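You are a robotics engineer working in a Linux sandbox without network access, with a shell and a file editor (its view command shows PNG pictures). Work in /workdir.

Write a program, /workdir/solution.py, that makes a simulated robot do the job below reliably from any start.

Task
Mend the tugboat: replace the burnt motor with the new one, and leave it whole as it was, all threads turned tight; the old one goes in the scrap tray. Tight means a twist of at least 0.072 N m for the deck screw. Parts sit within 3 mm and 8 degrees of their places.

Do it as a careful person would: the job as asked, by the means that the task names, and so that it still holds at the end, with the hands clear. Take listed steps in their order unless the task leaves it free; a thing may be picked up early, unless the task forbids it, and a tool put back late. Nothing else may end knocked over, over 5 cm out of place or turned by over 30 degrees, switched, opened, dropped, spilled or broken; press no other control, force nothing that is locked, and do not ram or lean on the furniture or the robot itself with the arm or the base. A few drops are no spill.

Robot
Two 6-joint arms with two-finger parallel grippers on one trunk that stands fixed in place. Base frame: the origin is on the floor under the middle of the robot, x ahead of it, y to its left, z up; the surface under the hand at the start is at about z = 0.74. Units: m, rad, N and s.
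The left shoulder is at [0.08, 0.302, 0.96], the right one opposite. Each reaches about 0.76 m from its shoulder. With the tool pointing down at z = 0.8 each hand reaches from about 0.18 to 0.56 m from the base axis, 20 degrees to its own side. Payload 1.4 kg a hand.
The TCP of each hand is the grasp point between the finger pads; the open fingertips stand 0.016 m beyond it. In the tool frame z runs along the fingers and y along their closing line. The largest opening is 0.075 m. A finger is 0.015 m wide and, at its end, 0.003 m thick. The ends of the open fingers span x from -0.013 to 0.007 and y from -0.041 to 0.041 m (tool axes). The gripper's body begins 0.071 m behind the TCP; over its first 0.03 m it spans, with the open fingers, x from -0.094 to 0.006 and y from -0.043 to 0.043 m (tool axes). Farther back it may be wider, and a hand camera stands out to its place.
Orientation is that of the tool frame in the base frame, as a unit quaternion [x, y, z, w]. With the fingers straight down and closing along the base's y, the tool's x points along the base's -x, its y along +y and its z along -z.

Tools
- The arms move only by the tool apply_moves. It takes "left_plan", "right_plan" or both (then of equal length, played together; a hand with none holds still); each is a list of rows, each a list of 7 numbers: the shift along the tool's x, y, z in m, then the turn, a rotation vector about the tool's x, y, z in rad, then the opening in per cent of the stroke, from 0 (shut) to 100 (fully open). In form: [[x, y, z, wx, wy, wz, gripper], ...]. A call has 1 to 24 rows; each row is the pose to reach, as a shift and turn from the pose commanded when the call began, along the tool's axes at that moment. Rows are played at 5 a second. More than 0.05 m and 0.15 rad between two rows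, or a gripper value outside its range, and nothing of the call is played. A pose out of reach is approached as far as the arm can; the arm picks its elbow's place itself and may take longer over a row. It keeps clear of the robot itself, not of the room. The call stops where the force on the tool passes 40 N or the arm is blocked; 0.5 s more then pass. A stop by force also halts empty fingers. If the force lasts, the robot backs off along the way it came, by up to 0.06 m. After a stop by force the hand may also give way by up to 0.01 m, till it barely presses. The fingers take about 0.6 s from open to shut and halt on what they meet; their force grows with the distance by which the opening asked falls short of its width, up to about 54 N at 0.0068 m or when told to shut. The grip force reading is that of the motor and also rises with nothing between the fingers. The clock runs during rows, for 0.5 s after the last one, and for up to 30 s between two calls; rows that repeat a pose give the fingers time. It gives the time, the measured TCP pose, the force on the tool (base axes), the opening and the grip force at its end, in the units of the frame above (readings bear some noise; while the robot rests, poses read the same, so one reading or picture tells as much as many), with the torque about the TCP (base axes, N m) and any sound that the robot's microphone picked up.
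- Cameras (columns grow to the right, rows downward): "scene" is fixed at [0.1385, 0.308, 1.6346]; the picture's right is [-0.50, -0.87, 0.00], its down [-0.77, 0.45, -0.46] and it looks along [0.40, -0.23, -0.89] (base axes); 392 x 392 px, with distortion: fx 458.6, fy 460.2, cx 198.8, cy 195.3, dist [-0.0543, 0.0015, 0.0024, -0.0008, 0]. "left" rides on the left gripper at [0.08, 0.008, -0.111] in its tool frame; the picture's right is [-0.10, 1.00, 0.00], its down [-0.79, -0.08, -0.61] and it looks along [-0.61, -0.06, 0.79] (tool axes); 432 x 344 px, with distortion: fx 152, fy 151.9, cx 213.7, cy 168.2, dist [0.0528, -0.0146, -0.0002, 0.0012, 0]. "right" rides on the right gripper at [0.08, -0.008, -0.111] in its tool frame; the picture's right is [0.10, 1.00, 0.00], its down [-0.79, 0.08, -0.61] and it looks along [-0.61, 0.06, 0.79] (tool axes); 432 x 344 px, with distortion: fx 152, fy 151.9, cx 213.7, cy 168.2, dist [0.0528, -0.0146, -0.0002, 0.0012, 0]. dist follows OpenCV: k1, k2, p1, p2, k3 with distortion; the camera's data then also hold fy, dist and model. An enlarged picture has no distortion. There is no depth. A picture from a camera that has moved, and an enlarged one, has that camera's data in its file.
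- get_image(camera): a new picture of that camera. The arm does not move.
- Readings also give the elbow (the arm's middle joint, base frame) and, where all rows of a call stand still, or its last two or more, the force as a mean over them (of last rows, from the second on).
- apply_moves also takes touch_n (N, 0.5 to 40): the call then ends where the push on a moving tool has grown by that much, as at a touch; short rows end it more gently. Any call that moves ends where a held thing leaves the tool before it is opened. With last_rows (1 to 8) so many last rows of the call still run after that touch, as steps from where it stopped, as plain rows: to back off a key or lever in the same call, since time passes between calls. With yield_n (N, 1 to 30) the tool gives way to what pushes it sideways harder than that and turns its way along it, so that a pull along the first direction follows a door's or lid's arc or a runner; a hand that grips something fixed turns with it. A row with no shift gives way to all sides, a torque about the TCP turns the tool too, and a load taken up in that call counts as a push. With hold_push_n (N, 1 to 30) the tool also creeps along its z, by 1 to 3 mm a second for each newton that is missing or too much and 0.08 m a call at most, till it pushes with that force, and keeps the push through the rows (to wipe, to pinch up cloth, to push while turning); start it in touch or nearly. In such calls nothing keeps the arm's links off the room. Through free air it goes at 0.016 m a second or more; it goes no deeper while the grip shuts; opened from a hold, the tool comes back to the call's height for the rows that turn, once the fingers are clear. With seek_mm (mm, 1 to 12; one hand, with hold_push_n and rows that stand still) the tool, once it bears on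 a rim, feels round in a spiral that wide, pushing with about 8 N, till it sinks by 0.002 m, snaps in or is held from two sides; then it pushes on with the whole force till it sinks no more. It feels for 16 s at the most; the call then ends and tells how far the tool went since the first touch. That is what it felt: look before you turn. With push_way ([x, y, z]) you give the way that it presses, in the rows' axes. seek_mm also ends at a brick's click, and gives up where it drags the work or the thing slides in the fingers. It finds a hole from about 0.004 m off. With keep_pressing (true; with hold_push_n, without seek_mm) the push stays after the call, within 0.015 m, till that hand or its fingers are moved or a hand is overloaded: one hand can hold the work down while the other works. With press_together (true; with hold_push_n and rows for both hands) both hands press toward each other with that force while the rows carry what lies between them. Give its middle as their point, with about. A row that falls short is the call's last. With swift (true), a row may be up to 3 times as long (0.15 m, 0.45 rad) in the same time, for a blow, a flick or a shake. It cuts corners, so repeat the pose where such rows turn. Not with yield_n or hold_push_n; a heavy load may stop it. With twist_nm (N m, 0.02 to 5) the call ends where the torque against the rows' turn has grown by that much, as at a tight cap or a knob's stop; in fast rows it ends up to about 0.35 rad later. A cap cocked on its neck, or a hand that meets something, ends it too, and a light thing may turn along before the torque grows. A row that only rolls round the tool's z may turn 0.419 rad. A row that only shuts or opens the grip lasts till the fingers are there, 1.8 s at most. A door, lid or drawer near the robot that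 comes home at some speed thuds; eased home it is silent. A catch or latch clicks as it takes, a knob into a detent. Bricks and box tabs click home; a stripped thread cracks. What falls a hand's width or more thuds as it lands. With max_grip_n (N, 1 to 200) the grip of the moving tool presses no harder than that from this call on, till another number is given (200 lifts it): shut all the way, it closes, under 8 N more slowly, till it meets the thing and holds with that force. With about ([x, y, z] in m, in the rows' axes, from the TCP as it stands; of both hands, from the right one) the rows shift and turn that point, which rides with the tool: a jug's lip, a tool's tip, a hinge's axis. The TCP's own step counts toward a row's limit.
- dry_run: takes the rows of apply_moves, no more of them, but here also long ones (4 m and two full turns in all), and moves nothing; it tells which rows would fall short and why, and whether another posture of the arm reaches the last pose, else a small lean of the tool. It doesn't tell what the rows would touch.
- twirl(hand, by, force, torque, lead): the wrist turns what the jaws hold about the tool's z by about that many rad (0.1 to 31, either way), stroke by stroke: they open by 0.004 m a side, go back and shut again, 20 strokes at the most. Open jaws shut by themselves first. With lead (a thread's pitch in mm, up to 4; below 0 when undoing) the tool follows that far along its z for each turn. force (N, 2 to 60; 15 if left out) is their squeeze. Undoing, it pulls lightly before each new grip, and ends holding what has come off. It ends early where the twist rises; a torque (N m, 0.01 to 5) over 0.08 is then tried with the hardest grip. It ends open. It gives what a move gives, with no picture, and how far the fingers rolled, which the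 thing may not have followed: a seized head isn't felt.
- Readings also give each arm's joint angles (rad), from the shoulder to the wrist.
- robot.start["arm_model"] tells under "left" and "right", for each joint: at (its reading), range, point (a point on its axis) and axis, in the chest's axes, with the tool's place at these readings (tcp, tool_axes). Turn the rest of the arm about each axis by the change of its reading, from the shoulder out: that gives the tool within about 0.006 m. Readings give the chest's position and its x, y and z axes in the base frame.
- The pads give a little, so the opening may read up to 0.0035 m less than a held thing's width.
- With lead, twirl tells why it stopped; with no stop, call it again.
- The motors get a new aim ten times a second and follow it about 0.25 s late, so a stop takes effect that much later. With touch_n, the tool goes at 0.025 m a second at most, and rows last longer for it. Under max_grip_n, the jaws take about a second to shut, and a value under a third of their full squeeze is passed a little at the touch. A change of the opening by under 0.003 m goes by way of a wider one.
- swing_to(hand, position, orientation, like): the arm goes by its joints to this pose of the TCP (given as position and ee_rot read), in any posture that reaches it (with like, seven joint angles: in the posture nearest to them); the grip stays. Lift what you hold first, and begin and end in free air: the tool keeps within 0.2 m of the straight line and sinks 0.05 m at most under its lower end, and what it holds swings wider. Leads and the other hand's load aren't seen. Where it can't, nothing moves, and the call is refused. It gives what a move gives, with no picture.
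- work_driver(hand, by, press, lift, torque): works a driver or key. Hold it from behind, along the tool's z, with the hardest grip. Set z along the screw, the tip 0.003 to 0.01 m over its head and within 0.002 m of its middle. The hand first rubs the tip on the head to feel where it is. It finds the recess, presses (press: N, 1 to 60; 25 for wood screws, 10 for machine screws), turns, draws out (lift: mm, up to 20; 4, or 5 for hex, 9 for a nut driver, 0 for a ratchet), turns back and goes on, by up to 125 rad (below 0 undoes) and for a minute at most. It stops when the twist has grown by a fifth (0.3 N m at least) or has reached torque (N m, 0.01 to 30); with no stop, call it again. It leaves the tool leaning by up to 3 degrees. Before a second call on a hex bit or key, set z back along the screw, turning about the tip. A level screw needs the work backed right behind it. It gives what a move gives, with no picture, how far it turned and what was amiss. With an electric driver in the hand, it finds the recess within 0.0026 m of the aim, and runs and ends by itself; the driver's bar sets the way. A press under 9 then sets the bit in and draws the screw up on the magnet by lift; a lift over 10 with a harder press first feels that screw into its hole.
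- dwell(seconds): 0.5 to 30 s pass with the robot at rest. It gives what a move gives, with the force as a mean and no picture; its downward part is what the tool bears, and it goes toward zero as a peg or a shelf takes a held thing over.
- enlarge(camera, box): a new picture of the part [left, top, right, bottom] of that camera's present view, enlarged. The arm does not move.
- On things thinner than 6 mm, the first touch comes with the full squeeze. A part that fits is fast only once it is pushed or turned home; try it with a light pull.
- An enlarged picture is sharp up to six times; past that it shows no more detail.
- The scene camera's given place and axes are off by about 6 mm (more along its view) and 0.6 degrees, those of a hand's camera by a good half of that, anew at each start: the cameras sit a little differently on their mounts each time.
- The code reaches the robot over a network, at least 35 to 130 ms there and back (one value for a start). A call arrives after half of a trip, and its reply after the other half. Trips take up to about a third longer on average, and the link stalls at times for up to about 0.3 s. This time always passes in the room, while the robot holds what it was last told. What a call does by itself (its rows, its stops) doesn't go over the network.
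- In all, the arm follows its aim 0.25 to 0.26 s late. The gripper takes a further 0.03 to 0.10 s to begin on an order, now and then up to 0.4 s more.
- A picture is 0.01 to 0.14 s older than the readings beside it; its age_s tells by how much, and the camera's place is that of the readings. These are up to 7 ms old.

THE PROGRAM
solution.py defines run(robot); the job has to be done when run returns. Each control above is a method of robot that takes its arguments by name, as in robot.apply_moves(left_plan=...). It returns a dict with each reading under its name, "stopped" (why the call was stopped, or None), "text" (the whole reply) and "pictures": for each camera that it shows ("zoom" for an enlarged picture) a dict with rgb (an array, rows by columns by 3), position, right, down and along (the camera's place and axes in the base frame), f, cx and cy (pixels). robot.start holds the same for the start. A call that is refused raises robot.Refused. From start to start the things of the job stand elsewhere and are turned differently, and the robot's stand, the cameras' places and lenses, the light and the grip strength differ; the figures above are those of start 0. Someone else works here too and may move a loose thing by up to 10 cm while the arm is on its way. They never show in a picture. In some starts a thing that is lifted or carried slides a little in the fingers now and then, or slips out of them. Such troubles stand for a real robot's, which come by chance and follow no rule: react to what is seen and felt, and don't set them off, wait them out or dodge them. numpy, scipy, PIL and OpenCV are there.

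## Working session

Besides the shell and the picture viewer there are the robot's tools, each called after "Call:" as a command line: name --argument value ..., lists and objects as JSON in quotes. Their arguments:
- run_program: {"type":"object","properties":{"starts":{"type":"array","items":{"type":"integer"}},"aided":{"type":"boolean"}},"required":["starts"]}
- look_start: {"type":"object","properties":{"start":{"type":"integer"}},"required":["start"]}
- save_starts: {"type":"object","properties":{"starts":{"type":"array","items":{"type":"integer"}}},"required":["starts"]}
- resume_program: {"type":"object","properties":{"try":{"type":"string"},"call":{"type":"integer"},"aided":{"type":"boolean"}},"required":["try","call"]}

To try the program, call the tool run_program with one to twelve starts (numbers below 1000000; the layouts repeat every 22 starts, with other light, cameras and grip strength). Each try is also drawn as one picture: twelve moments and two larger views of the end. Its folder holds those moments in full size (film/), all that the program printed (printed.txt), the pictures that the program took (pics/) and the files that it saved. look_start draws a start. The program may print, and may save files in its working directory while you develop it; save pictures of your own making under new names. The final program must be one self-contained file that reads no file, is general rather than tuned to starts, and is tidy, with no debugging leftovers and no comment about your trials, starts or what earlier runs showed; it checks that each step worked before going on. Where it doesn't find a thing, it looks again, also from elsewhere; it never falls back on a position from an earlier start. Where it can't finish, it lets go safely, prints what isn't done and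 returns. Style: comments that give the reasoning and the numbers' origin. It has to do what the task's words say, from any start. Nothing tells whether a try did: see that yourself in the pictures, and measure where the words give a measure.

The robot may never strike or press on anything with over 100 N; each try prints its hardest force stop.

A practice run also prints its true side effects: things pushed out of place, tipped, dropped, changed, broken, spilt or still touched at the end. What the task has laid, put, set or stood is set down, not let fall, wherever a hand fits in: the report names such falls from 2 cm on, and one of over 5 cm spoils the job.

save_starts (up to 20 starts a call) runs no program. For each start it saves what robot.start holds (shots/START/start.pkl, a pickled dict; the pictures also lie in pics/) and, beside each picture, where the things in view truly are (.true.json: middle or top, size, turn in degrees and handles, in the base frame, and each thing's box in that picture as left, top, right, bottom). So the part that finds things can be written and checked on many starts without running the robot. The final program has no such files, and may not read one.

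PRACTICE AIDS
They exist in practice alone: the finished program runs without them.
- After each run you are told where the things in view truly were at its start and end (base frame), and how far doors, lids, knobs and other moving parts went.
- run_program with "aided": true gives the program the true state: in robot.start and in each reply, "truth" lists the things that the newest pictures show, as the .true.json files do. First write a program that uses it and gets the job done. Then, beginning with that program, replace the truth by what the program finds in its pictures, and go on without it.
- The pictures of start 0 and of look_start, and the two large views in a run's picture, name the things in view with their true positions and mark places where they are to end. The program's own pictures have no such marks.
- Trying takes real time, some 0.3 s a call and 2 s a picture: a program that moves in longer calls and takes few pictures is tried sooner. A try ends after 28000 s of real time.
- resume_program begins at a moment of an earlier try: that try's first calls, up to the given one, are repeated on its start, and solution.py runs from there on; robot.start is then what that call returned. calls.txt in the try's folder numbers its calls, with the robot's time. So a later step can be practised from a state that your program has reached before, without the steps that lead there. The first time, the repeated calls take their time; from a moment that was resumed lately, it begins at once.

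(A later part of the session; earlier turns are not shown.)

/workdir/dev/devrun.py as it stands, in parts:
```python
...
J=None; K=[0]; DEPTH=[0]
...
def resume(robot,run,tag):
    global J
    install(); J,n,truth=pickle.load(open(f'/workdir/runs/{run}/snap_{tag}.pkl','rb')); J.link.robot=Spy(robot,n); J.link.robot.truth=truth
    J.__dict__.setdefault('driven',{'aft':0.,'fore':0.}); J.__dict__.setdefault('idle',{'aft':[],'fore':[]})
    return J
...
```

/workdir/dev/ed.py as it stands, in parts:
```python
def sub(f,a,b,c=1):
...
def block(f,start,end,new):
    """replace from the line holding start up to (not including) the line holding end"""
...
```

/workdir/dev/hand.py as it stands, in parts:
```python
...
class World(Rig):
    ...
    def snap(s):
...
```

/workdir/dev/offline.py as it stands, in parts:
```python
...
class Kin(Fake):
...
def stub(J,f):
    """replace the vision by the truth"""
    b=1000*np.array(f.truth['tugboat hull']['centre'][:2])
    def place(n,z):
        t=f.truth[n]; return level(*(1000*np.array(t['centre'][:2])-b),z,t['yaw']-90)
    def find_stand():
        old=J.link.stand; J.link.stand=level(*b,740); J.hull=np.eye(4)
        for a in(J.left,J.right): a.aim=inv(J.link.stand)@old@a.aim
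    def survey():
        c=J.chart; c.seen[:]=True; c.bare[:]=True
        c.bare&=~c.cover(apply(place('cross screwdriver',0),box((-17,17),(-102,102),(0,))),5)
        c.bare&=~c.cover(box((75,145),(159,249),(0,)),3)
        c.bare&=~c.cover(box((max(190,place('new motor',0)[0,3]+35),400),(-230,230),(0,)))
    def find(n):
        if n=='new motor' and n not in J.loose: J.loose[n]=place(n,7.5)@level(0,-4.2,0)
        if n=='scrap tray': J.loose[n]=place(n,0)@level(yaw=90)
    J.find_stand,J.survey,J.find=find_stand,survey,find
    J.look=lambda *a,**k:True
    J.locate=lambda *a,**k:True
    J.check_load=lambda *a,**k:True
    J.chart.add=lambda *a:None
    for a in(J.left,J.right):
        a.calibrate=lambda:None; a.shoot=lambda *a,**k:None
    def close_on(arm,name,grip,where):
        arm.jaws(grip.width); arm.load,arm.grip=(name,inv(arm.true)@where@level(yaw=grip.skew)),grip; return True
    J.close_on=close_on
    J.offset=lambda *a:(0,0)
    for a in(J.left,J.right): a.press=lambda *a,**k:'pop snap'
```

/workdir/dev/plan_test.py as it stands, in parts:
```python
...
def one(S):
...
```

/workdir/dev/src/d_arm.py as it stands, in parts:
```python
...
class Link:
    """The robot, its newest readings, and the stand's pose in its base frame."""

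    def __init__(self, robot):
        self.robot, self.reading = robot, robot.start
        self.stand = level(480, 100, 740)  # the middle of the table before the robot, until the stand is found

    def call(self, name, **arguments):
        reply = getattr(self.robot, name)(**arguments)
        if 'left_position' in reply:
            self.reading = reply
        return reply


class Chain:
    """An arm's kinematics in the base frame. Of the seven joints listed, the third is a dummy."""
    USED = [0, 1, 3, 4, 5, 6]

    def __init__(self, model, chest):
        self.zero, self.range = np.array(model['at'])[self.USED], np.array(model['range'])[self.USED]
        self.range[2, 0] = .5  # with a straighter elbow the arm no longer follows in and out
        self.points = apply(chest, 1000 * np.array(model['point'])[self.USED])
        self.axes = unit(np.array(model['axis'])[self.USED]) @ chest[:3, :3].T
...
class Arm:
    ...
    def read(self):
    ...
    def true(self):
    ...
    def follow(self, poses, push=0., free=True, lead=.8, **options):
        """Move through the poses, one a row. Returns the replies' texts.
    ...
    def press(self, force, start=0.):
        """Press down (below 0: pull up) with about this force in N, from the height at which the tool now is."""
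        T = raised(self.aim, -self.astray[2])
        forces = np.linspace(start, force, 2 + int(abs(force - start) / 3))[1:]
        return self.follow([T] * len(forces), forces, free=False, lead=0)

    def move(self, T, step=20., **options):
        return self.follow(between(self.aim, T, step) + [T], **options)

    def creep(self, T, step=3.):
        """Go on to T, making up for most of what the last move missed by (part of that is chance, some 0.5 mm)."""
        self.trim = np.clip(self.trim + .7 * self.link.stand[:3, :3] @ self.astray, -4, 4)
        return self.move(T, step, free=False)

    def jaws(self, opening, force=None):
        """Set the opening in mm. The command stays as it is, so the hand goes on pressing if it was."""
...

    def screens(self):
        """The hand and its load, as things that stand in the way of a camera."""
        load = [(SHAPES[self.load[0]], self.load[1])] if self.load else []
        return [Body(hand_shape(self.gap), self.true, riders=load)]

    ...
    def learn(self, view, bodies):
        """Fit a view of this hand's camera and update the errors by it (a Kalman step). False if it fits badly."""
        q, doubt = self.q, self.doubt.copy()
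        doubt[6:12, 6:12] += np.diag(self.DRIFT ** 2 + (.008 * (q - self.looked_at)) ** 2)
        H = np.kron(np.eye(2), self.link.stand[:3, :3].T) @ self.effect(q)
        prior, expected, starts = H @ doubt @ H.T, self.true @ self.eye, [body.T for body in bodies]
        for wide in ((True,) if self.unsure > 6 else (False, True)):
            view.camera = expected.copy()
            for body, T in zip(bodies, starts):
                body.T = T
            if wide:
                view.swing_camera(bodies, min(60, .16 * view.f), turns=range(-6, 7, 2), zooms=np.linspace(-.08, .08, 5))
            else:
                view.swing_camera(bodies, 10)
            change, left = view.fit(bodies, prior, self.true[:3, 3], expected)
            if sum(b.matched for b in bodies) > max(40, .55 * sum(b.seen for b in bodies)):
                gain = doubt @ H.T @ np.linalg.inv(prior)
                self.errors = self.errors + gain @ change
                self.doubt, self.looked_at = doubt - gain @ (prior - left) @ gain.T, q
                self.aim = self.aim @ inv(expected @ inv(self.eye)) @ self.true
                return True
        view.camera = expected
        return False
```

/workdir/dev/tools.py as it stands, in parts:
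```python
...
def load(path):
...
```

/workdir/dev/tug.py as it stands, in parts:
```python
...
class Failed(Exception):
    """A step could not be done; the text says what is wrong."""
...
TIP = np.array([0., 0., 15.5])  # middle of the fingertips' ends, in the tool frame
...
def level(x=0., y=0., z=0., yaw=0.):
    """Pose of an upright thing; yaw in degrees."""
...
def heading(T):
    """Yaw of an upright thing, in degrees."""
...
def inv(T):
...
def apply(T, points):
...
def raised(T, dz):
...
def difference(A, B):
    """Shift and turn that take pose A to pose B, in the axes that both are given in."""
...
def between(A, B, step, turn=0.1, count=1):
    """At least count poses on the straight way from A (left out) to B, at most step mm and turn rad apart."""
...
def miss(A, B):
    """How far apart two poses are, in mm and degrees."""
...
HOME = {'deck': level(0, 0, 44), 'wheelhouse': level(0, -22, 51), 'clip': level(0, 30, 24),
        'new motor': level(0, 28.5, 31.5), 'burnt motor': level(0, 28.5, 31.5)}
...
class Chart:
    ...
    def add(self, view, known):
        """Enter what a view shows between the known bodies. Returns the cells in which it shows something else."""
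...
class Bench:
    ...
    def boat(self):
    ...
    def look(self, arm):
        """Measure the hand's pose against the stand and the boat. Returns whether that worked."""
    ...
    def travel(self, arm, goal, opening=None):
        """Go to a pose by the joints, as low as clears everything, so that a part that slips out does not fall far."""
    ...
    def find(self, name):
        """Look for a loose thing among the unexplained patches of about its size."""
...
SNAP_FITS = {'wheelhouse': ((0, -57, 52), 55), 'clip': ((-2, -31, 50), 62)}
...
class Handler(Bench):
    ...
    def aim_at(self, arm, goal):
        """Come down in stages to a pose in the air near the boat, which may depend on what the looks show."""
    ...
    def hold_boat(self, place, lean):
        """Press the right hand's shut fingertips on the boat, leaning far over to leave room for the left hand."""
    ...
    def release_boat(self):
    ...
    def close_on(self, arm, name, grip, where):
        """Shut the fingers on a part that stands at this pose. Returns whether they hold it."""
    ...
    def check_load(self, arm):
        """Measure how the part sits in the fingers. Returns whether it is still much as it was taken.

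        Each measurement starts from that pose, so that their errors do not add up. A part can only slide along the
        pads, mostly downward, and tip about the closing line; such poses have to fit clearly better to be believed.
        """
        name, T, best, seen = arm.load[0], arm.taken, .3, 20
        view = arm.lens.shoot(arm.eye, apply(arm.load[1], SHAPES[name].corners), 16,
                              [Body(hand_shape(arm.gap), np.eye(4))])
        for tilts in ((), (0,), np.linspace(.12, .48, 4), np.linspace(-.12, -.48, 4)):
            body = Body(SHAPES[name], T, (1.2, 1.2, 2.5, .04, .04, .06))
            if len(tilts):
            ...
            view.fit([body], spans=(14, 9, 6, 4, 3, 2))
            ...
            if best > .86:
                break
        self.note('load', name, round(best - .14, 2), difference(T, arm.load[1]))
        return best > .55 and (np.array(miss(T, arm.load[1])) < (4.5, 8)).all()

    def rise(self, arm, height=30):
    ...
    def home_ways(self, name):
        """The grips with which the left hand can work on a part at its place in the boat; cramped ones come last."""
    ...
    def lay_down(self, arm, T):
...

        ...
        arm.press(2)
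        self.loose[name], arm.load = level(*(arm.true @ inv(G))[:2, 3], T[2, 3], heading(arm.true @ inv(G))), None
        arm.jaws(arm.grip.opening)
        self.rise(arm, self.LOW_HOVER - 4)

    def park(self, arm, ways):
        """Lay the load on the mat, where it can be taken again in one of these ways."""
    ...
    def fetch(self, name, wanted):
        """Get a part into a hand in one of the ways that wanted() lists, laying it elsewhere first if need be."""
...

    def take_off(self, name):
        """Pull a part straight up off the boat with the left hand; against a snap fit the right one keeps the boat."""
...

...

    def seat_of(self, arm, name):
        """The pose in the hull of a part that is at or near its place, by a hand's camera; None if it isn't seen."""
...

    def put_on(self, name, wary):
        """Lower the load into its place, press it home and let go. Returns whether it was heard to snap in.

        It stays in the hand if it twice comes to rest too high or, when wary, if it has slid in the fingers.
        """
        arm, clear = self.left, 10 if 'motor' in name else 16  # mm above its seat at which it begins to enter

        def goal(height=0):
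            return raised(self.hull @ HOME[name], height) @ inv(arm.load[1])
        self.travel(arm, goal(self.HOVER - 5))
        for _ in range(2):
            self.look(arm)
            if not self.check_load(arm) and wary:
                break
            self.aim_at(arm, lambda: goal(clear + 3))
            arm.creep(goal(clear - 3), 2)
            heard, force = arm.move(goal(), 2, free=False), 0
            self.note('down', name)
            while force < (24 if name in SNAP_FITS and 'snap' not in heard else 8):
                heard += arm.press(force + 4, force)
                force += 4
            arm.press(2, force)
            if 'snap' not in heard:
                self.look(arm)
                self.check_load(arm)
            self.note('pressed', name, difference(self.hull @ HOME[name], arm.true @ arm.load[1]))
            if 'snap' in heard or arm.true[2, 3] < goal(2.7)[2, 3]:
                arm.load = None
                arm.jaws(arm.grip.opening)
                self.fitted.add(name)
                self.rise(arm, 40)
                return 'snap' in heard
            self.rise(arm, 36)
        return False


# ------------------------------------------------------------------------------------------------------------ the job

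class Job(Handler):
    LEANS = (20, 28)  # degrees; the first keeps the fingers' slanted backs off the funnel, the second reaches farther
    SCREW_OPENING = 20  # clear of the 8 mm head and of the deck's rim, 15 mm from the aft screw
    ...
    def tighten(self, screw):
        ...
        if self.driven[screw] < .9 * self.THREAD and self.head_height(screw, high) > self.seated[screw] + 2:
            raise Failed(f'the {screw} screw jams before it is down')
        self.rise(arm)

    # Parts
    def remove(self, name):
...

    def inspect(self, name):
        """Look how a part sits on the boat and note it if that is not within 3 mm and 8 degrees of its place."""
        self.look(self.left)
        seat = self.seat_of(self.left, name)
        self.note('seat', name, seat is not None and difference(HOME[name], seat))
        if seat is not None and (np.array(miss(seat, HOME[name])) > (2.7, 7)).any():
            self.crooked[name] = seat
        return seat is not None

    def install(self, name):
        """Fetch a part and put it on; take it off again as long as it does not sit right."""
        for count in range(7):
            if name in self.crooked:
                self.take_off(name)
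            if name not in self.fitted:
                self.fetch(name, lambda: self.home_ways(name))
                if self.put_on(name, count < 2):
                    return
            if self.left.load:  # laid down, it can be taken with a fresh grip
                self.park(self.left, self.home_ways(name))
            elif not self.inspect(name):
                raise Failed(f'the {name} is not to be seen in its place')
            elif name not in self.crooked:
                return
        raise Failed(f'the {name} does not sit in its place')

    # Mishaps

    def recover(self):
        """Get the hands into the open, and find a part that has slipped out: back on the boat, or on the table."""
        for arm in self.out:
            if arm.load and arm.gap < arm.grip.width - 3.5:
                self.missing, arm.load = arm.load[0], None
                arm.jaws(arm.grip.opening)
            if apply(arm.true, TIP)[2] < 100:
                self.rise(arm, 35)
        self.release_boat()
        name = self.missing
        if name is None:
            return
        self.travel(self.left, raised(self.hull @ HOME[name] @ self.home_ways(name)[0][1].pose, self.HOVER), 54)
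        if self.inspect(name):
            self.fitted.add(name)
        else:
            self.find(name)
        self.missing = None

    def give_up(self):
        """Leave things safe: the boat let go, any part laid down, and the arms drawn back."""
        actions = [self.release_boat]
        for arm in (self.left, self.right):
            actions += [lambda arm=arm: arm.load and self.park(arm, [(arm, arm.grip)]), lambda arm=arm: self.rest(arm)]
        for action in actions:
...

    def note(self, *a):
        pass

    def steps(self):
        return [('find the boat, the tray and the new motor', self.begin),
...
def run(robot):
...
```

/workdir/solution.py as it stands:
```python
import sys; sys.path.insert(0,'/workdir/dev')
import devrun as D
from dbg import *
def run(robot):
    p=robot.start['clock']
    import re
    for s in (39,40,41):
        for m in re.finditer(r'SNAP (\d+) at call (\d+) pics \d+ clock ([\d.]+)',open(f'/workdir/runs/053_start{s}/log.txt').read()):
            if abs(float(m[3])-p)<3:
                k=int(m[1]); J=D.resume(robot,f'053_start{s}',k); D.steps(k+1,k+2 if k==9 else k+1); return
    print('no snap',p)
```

View /workdir/runs/053_start43/film.png

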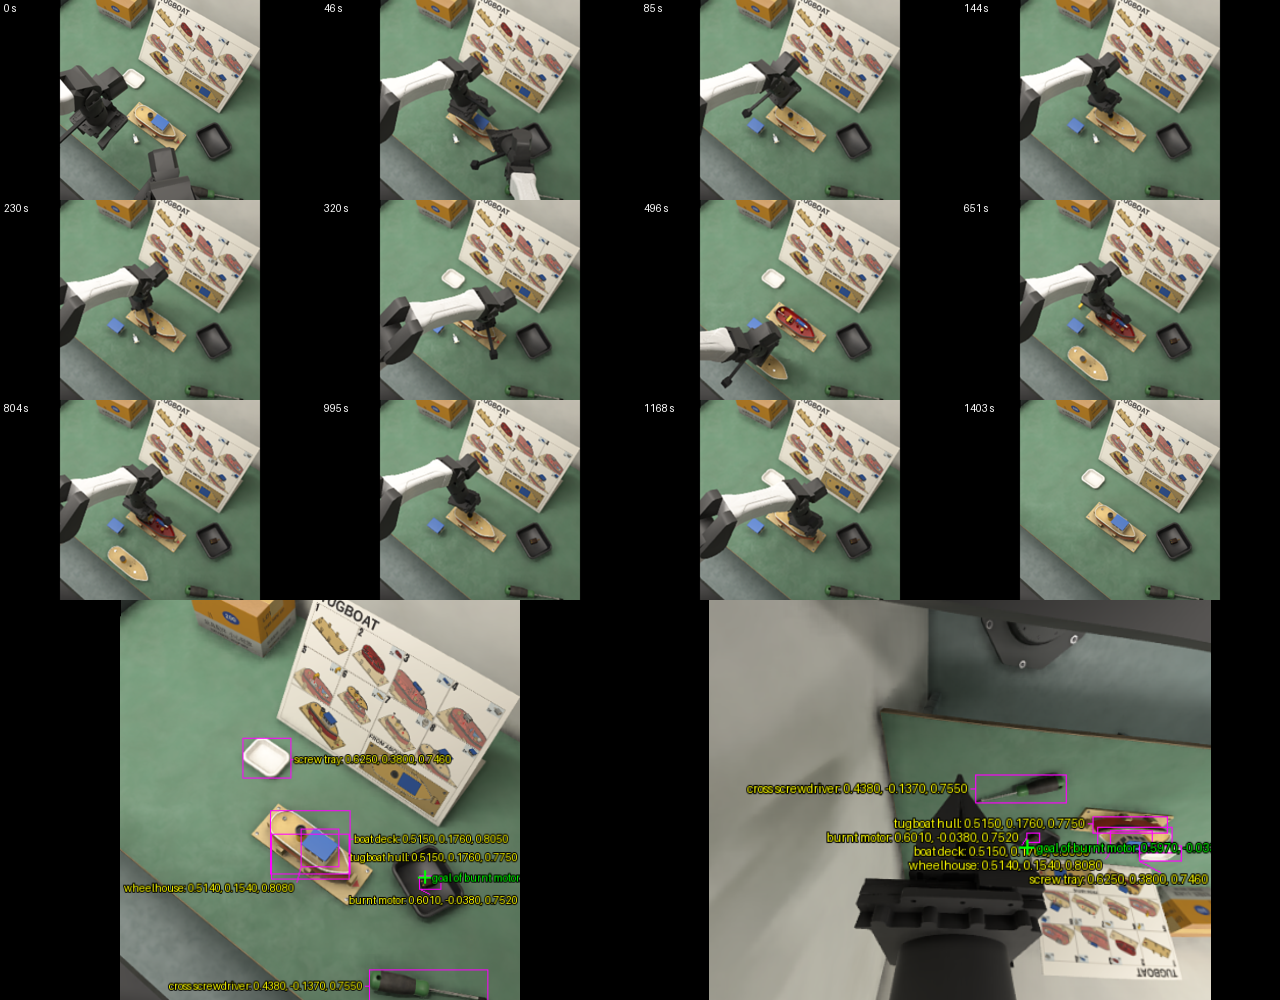

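```bash
cd /workdir/runs; for s in 29 33; do echo == $s; awk '/===== 12/{f=1} f' 049_start$s/log.txt | grep -E 'NOTE (down|pressed|seat)|heard|press\(|^#|T@.*wheelh' | tail -32 | cut -c1-150; done
```

```text
== 29
#836 .travel left (-92.6 89.5 75.1 | 106.1 102.0 -39.8)
#837 .check_load left
   T@837 wheelhouse [-94.  86.  43.] yaw -92.0 tilt 24 [17. 70.]
#841 .lay_down left (-94.0 84.0 -0.0 | 0.0 0.0 0.0)
#844 fetch wheelhouse
#844 .pick_up wheelhouse left Grip(yaw -90 pitch 40 skew 0)
#844 ..travel left (-95.3 83.3 64.9 | 103.9 104.3 -37.8) 54
#854 ..check_load left
   T@854 wheelhouse [-96.  77.  50.] yaw -91.0 tilt 0 [33. 66.]
#855 put_on wheelhouse False
#855 .travel left (2.0 -24.6 132.1 | 91.3 94.5 -48.9)
#857 .check_load left
   T@857 wheelhouse [  2. -26. 120.] yaw -88.0 tilt 16 [ 96. 143.]
   #868 NOTE down wheelhouse left tip [  0.8 -36.9  68.3] off (0.3 -1.9 1.7 | -0.2 0.3 0.1) F [-0.3  0.7  5.6] M [0.03, 0.06, -0.03] gap 39.0 ff 29.5
   #869 press(4, 0) left tip [  1.6 -36.   67.2] off (1.0 -1.0 -1.2 | -0.2 0.4 0.3) F [-8.4  3.6  2.7] M [-0.07, -0.07, 0.04] gap 39.0 ff 29.6
   #870 press(8, 4) left tip [  0.5 -36.8  66.9] off (-0.1 -1.9 -0.2 | -0.1 0.4 0.1) F [-1.6  0.2  5.6] M [-0.06, -0.01, 0.04] gap 39.0 ff 29.7
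   #871 press(12, 8) left tip [  0.1 -37.1  65.7] off (-0.4 -2.2 -1.2 | 0.0 0.6 0.1) F [-9.   3.9 10.9] M [-0.11, -0.2, 0.01] gap 39.0 ff 29.2
   #872 press(16, 12) left tip [ -0.9 -37.9  64.6] off (-1.3 -2.8 -1.2 | -0.8 0.8 -0.0) F [ 1.4  0.3 17.1] M [-0.1, -0.15, 0.06] gap 39.0 ff 29.6
   #873 press(20, 16) left tip [ -1.3 -37.9  63.1] off (-1.7 -2.8 -1.7 | -1.0 1.2 -0.1) F [-1.   0.9 21.6] M [-0.18, -0.2, 0.05] gap 39.0 ff 29.4
   #874 press(24, 20) left tip [ -2.8 -36.1  59.9] off (-3.0 -1.0 -3.4 | -0.7 1.9 0.0) F [-3.5  4.8 24.4] M [-0.29, -0.26, -0.04] gap 39.0 ff 29.4
   #875 ! heard: snap
   #875 press(2, 24) left tip [ -0.1 -36.   65.3] off (-0.6 -0.9 5.3 | -1.0 0.8 0.2) F [7.8 1.  9.2] M [-0.13, 0.16, -0.01] gap 39.0 ff 29.3
#876 .check_load left
   T@876 wheelhouse [  1. -23.  68.] yaw -89.0 tilt 0 [51. 84.]
   #877 NOTE pressed wheelhouse (-1.7 8.0 -6.0 | 14.7 0.8 -3.1) left tip [  0.3 -35.6  65.5] off (-0.6 -0.9 5.3 | -1.0 0.8 0.2) F [7.8 1.  9.2] M [-0.
   T@876 wheelhouse [  1. -23.  68.] yaw -89.0 tilt 0 [51. 84.]
#879 inspect wheelhouse
   #881 NOTE seat wheelhouse (-0.1 -1.2 -0.3 | -0.7 0.3 -0.1) left tip [  2.7 -35.4  99.1] off (2.4 -0.7 -0.6 | -0.1 0.2 0.4) F [ 0.4 -0.6 -3. ] M [-0
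   T@880 wheelhouse [  1. -23.  68.] yaw -89.0 tilt 0 [51. 84.]
   T@880 wheelhouse [  1. -23.  68.] yaw -89.0 tilt 0 [51. 84.]
#881 rest left
   T@881 wheelhouse [  1. -23.  68.] yaw -89.0 tilt 0 [51. 84.]
== 33
#664 fetch wheelhouse
#664 .pick_up wheelhouse left Grip(yaw 90 pitch -20 skew 0)
#664 ..travel left (-96.0 30.3 67.6 | 116.6 -116.2 20.6) 54
#674 ..check_load left
   T@674 wheelhouse [-94.  37.  49.] yaw -89.0 tilt 0 [33. 66.]
#675 put_on wheelhouse True
#675 .travel left (2.0 -26.0 127.6 | 119.6 -112.5 21.5)
#677 .check_load left
   T@677 wheelhouse [  1. -22. 113.] yaw -87.0 tilt 0 [ 97. 130.]
   #684 NOTE down wheelhouse left tip [  4.6 -37.2  76.2] off (2.0 -5.3 7.5 | -1.6 -0.2 0.3) F [-1.6 -0.1  6.7] M [0.18, 0.1, -0.05] gap 39.0 ff 30.2
   #685 press(4, 0) left tip [  2.3 -33.2  75. ] off (-0.2 -1.7 -1.2 | -0.1 0.3 0.4) F [ 5.1 -0.7 -0.8] M [-0.06, 0.0, 0.02] gap 39.0 ff 29.8
   #686 press(8, 4) left tip [  0.3 -33.   72.6] off (-2.2 -1.7 -2.3 | 0.7 0.2 0.2) F [-8.5 -1.1  0.9] M [-0.13, -0.07, 0.0] gap 39.0 ff 29.4
   #687 press(12, 8) left tip [ -0.7 -33.7  68.7] off (-3.2 -2.4 -3.8 | 0.8 0.4 0.0) F [-1.4 -2.   5.7] M [-0.12, -0.03, -0.06] gap 39.0 ff 30.0
   #688 press(16, 12) left tip [ -0.  -33.1  67.1] off (-2.4 -1.6 -1.7 | -0.3 0.8 0.2) F [ 0.9 -1.8 11.2] M [-0.01, -0.08, 0.02] gap 39.0 ff 29.7
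   #689 press(20, 16) left tip [ -1.1 -33.1  65.3] off (-3.5 -1.6 -1.8 | -0.2 0.9 0.3) F [-1.2  0.3 16.4] M [-0.16, -0.09, 0.01] gap 39.0 ff 30.0
   #690 press(24, 20) left tip [ -2.  -33.4  63.3] off (-4.3 -1.9 -2.0 | -0.5 1.1 0.2) F [-5.1  2.8 20.5] M [-0.17, -0.17, -0.03] gap 39.0 ff 29.4
   #691 ! heard: snap
   #691 press(2, 24) left tip [  0.  -34.7  67.2] off (-2.4 -3.0 3.8 | -0.9 0.5 -0.2) F [6.  0.9 5. ] M [-0.04, 0.17, -0.11] gap 39.0 ff 28.8
#692 .check_load left
   T@692 wheelhouse [  0. -23.  68.] yaw -87.0 tilt 0 [51. 85.]
   #693 NOTE pressed wheelhouse (-0.5 -1.0 -0.3 | -0.5 0.5 1.7) left tip [  0.4 -33.8  67.3] off (-2.4 -3.0 3.8 | -0.9 0.5 -0.2) F [6.  0.9 5. ] M [-0
   T@692 wheelhouse [  0. -23.  68.] yaw -87.0 tilt 0 [51. 85.]
#695 inspect wheelhouse
   #697 NOTE seat wheelhouse (0.1 -0.3 -0.4 | -0.2 -0.3 2.1) left tip [  2.9 -32.6 106.5] off (0.4 -2.0 3.2 | -0.5 0.1 0.4) F [-1.  -0.1 -3.1] M [-0.0
   T@696 wheelhouse [  2. -23.  68.] yaw -86.0 tilt 0 [51. 84.]
   T@696 wheelhouse [  2. -23.  68.] yaw -86.0 tilt 0 [51. 84.]
#697 rest left
   T@697 wheelhouse [  2. -23.  68.] yaw -86.0 tilt 0 [51. 84.]
```

```bash
cd /workdir/dev; grep -n -E "cut short|'pop'|'snap'|heard|text" src/[def]_* src/g_* | cut -c1-170; grep -m2 -h -B1 -A1 heard ../runs/053_start43/calls.txt | cut -c1-300
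```

```text
src/d_arm.py:163:        """Move through the poses, one a row. Returns the replies' texts.
src/d_arm.py:181:        text = ''
src/d_arm.py:186:            text += reply['text'] + '\n'
src/d_arm.py:189:            if slipped or reply['stopped'] or 'out of reach' in reply['text']:
src/d_arm.py:193:                return text + 'cut short'
src/d_arm.py:197:        return text
src/e_bench.py:148:        if 'cut short' in arm.follow(rows[1:] + [goal] * 2) and miss(arm.true, goal)[0] > 30:
src/f_parts.py:325:        if hold and not any('pop' in arm.press(-force, 4 - force) or arm.true[2, 3] > goal(6)[2, 3]
src/f_parts.py:347:        """Lower the load into its place, press it home and let go. Returns whether it was heard to snap in.
src/f_parts.py:362:            heard, force = arm.move(goal(), 2, free=False), 0
src/f_parts.py:364:            while force < (24 if name in SNAP_FITS and 'snap' not in heard else 8):
src/f_parts.py:365:                heard += arm.press(force + 4, force)
src/f_parts.py:368:            if 'snap' not in heard:
src/f_parts.py:372:            if 'snap' in heard or arm.true[2, 3] < goal(2.7)[2, 3]:
src/f_parts.py:377:                return 'snap' in heard
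src/g_job.py:78:            if 'cut short' not in arm.follow(self.arc(screw, hand_yaw(arm.aim), end, z), 4.5, free=False, **options):
src/g_job.py:237:    def attempt(self, text, step):
src/g_job.py:245:                print(f'While trying to {text}: {error}')
```

```bash
cd /workdir/dev; python3 - <<'EOF'
from ed import *
block('d_arm.py','''    """The robot, its newest readings''','class Chain','''    """The robot, its newest readings and sounds, and the stand's pose in its base frame."""

    def __init__(self, robot):
        self.robot, self.reading, self.heard = robot, robot.start, ''
        self.stand = level(480, 100, 740)  # the middle of the table before the robot, until the stand is found

    def call(self, name, **arguments):
        reply = getattr(self.robot, name)(**arguments)
        if 'left_position' in reply:
            self.reading = reply
        self.heard += ''.join(line for line in reply['text'].splitlines() if 'heard' in line)
        return reply


''')
sub('d_arm.py',"Returns the replies' texts.","Returns whether it got through them without a stop.")
sub('d_arm.py',"        text = ''\n","")
sub('d_arm.py',"            text += reply['text'] + '\\n'\n","")
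sub('d_arm.py',"return text + 'cut short'","return False")
sub('d_arm.py',"        return text\n","        return True\n")
sub('d_arm.py',"        return self.follow([T] * len(forces)","        self.follow([T] * len(forces)")
sub('d_arm.py',"        return self.follow(between(self.aim, T, step)","        self.follow(between(self.aim, T, step)")
sub('d_arm.py',"        return self.move(T, step, free=False)","        self.move(T, step, free=False)")
sub('e_bench.py',"if 'cut short' in arm.follow(","if not arm.follow(")
sub('g_job.py',"if 'cut short' not in arm.follow(","if arm.follow(")
block('f_parts.py','    def take_off(self','    def seat_of(self','''    def pull(self, arm):
        """Pull a snap fit apart, harder by steps; they let go at 10 to 12 N. Returns whether it did."""
        self.link.heard, height = '', arm.true[2, 3]
        for force in (8, 12, 16, 20, 24):
            arm.press(-force, 4 - force)
            if 'pop' in self.link.heard or arm.true[2, 3] > height + 6:
                return True
        return False

    def take_off(self, name):
        """Pull a part straight up off the boat with the left hand; against a snap fit the right one keeps the boat."""
        (arm, grip), seat = self.home_ways(name)[0], self.crooked.get(name, HOME[name])

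        def goal(height=0):
            return raised(self.hull @ seat @ grip.pose, height)
        self.travel(arm, goal(self.HOVER), grip.opening)
        self.look(arm)
        if name in SNAP_FITS:
            self.hold_boat(*SNAP_FITS[name])
        for _ in range(3):
            self.aim_at(arm, lambda: goal(24))
            arm.creep(goal(), 5)
            if self.close_on(arm, name, grip, self.hull @ seat) and (name not in SNAP_FITS or self.pull(arm)):
                break
            arm.release()
            self.rise(arm, 40)
        else:
            raise Failed(f'the {name} does not come off')
        self.fitted.remove(name)
        self.crooked.pop(name, None)
        arm.follow(between(arm.aim, goal(14), 3) + [goal(height) for height in (19, 25, 31, 38, 38)], free=False)
        self.release_boat()
        self.check_load(arm)
        self.look(arm)

''')
sub('d_arm.py','''    def screens(self):
        """The hand and''','''    def release(self):
        """Let go of the load, if there is one."""
        if self.load:
            self.load = None
            self.jaws(self.grip.opening)

    def screens(self):
        """The hand and''')
sub('f_parts.py','''        self.loose[name], arm.load = level(*(arm.true @ inv(G))[:2, 3], T[2, 3], heading(arm.true @ inv(G))), None
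        arm.jaws(arm.grip.opening)
''','''        self.loose[name] = level(*(arm.true @ inv(G))[:2, 3], T[2, 3], heading(arm.true @ inv(G)))
        arm.release()
''')
block('f_parts.py','    def put_on(self',None,'''    def put_on(self, name, wary):
        """Lower the load into its place, press it home and let go. Returns whether it was heard to snap in.

        It stays in the hand if it twice comes to rest too high or, when wary, if it has slid or fails to snap.
        """
        arm, clear = self.left, 10 if 'motor' in name else 16  # mm above its seat at which it begins to enter

        def goal(height=0):
            return raised(self.hull @ HOME[name], height) @ inv(arm.load[1])

        def loose():
            return name in SNAP_FITS and 'snap' not in self.link.heard
        self.travel(arm, goal(self.HOVER - 5))
        for _ in range(2):
            self.look(arm)
            if not self.check_load(arm) and wary:
                break
            self.aim_at(arm, lambda: goal(clear + 3))
            self.link.heard, force = '', 0
            arm.creep(goal(clear - 3), 2)
            arm.move(goal(), 2, free=False)
            self.note('down', name)
            while force < (24 if loose() else 8):
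                arm.press(force + 4, force)
                force += 4
            for start in (force, 2):  # a part that was pressed askew may only snap once the hand eases off
                arm.press(2, start)
            snapped = name in SNAP_FITS and not loose()
            if not snapped:
                self.look(arm)
                self.check_load(arm)
            self.note('pressed', name, difference(self.hull @ HOME[name], arm.true @ arm.load[1]))
            if snapped or arm.true[2, 3] < goal(2.7)[2, 3] and not (wary and loose()):
                arm.release()
                self.fitted.add(name)
                self.rise(arm, 40)
                return snapped
            self.rise(arm, 36)
        return False
''')
block('g_job.py','    def inspect(self','    # Mishaps','''    def inspect(self, name):
        """Look how a part sits on the boat, and note it unless that is safely within the 3 mm and 8 degrees asked."""
        self.look(self.left)
        seat = self.seat_of(self.left, name)
        self.note('seat', name, seat is not None and difference(HOME[name], seat))
        if seat is None:
            raise Failed(f'the {name} is not to be seen in its place')
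        shift, turn = miss(seat, HOME[name])
        print(f'The {name} sits {shift:.1f} mm and {turn:.1f} degrees from its place.')
        if shift > 2.7 or turn > 7:
            self.crooked[name] = seat

    def install(self, name):
        """Fetch a part and put it on; take it off again as long as it does not sit right."""
        for count in range(7):
            if name in self.crooked:
                self.take_off(name)
            if name not in self.fitted:
                self.fetch(name, lambda: self.home_ways(name))
                if self.put_on(name, count < 2):
                    return print(f'The {name} has snapped home.')
            if self.left.load:  # laid down, it can be taken with a fresh grip
                self.park(self.left, self.home_ways(name))
                continue
            self.inspect(name)
            if name not in self.crooked:
                return
        raise Failed(f'the {name} does not sit in its place')

''')
block('g_job.py','    def recover(self','    def give_up(self','''    def recover(self):
        """Get the hands into the open, and find a part that has slipped out: back on the boat, or on the table."""
        for arm in self.out:
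            if arm.load and arm.gap < arm.grip.width - 3.5:
                self.missing = arm.load[0]
                arm.release()
            if apply(arm.true, TIP)[2] < 100:
                self.rise(arm, 35)
        self.release_boat()
        name, arm = self.missing, self.left
        if name is None:
            return
        self.travel(arm, raised(self.hull @ HOME[name] @ self.home_ways(name)[0][1].pose, self.HOVER), 54)
        self.look(arm)
        seat = self.seat_of(arm, name)
        if seat is None:
            self.fitted.discard(name)
            self.find(name)
        else:  # however well it lies, it has not been pressed home
            self.fitted.add(name)
            self.crooked[name] = seat
        self.missing = None

''')
sub('g_job.py','''jams before it is down')
''','''jams before it is down')
        print(f'The {screw} screw is tight at {max(twists) - np.median(self.idle[screw]):.2f} N m.')
''')
sub('../offline.py',"for a in(J.left,J.right): a.press=lambda *a,**k:'pop snap'","for a in(J.left,J.right): a.press=lambda *a,**k:setattr(J.link,'heard','pop snap')")
sub('../devrun.py',"    J.__dict__.setdefault('driven'","    J.link.heard=''; J.__dict__.setdefault('driven'")
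EOF
./build.sh; cat > final.py <<'EOF'
import re,subprocess
s=open('/workdir/dev/tug.py').read()
s=s.replace('''    def note(self, *a):
        pass

''','')
s=''.join(l for l in s.splitlines(True) if 'self.note(' not in l)
assert 'note(' not in s
open('/workdir/solution.py','w').write(s)
print(len(s.splitlines()),'lines'); subprocess.run('python3 -m pyflakes /workdir/solution.py; python3 -m pycodestyle --max-line-length=120 /workdir/solution.py | head',shell=True)
EOF
OMP_NUM_THREADS=1 timeout 500 python3 plan_test.py 0 3 10 12 2>&1 | grep -v -E '^The' | cut -c1-200; grep -n "self.note(" src/* | cut -c1-140
```

```text
0: l:wheel(-94,36,0) [-87, 62, 20] [-95, 55, 20] l:deck(-78,196,0) l:clip(-174,36,0) l:burnt(65,-204,-128) l^new m[90,20,0] l^clip[90,-0,0] l^deck[-0,20,0] l^wheel[90,-20,0] rows 1664 7s
3: l:wheel(-94,36,0) [-95, 55, 20] [-112, 37, 20] l:deck(98,52,0) l:clip(-78,116,0) l:burnt(-14,148,0) l^burnt[-90,20,0] l:burnt(-8,-246,37) r^new m[-0,30,0] r:new m(-94,-60,0) l^new m[-90,10,0] l^cli
10: l:wheel(-94,36,0) [-90, 60, 20] [-95, 35, 20] l:deck(-190,36,0) l:clip(-78,116,0) l:burnt(-78,180,-30) l^burnt[90,-0,0] l:burnt(-78,180,-30) r^burnt[90,50,0] r:burnt(100,-227,-75) r^new m[-90,53,-
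12: l:wheel(-94,36,0) [-87, 62, 20] [-92, 57, 20] l:deck(-190,36,0) l:clip(-78,116,0) l:burnt(-94,-60,-30) r^burnt[90,30,0] r:burnt(151,-263,-71) r^new m[-90,46,0] r:new m(-94,-44,90) l^new m[-90,10,0
src/f_parts.py:122:        self.note('load', name, round(best - .14, 2), difference(T, arm.load[1]))
src/f_parts.py:205:        self.note('laid', name)
src/f_parts.py:372:            self.note('down', name)
src/f_parts.py:382:            self.note('pressed', name, difference(self.hull @ HOME[name], arm.true @ arm.load[1]))
src/g_job.py:81:        self.note('turned', screw, abs(np.degrees(difference(before, arm.true)[5])), twist or 0)
src/g_job.py:98:            self.note('head', screw, cap.share, nearest)
src/g_job.py:184:        self.note('seat', name, seat is not None and difference(HOME[name], seat))
```

```bash
cd /workdir/dev; python3 final.py; cp -r src /tmp/src_backup_5; cp ../solution.py /workdir/dev/final_v1.py
```

```text
1758 lines
python3.13: No module named pyflakes
python3.13: No module named pycodestyle
```

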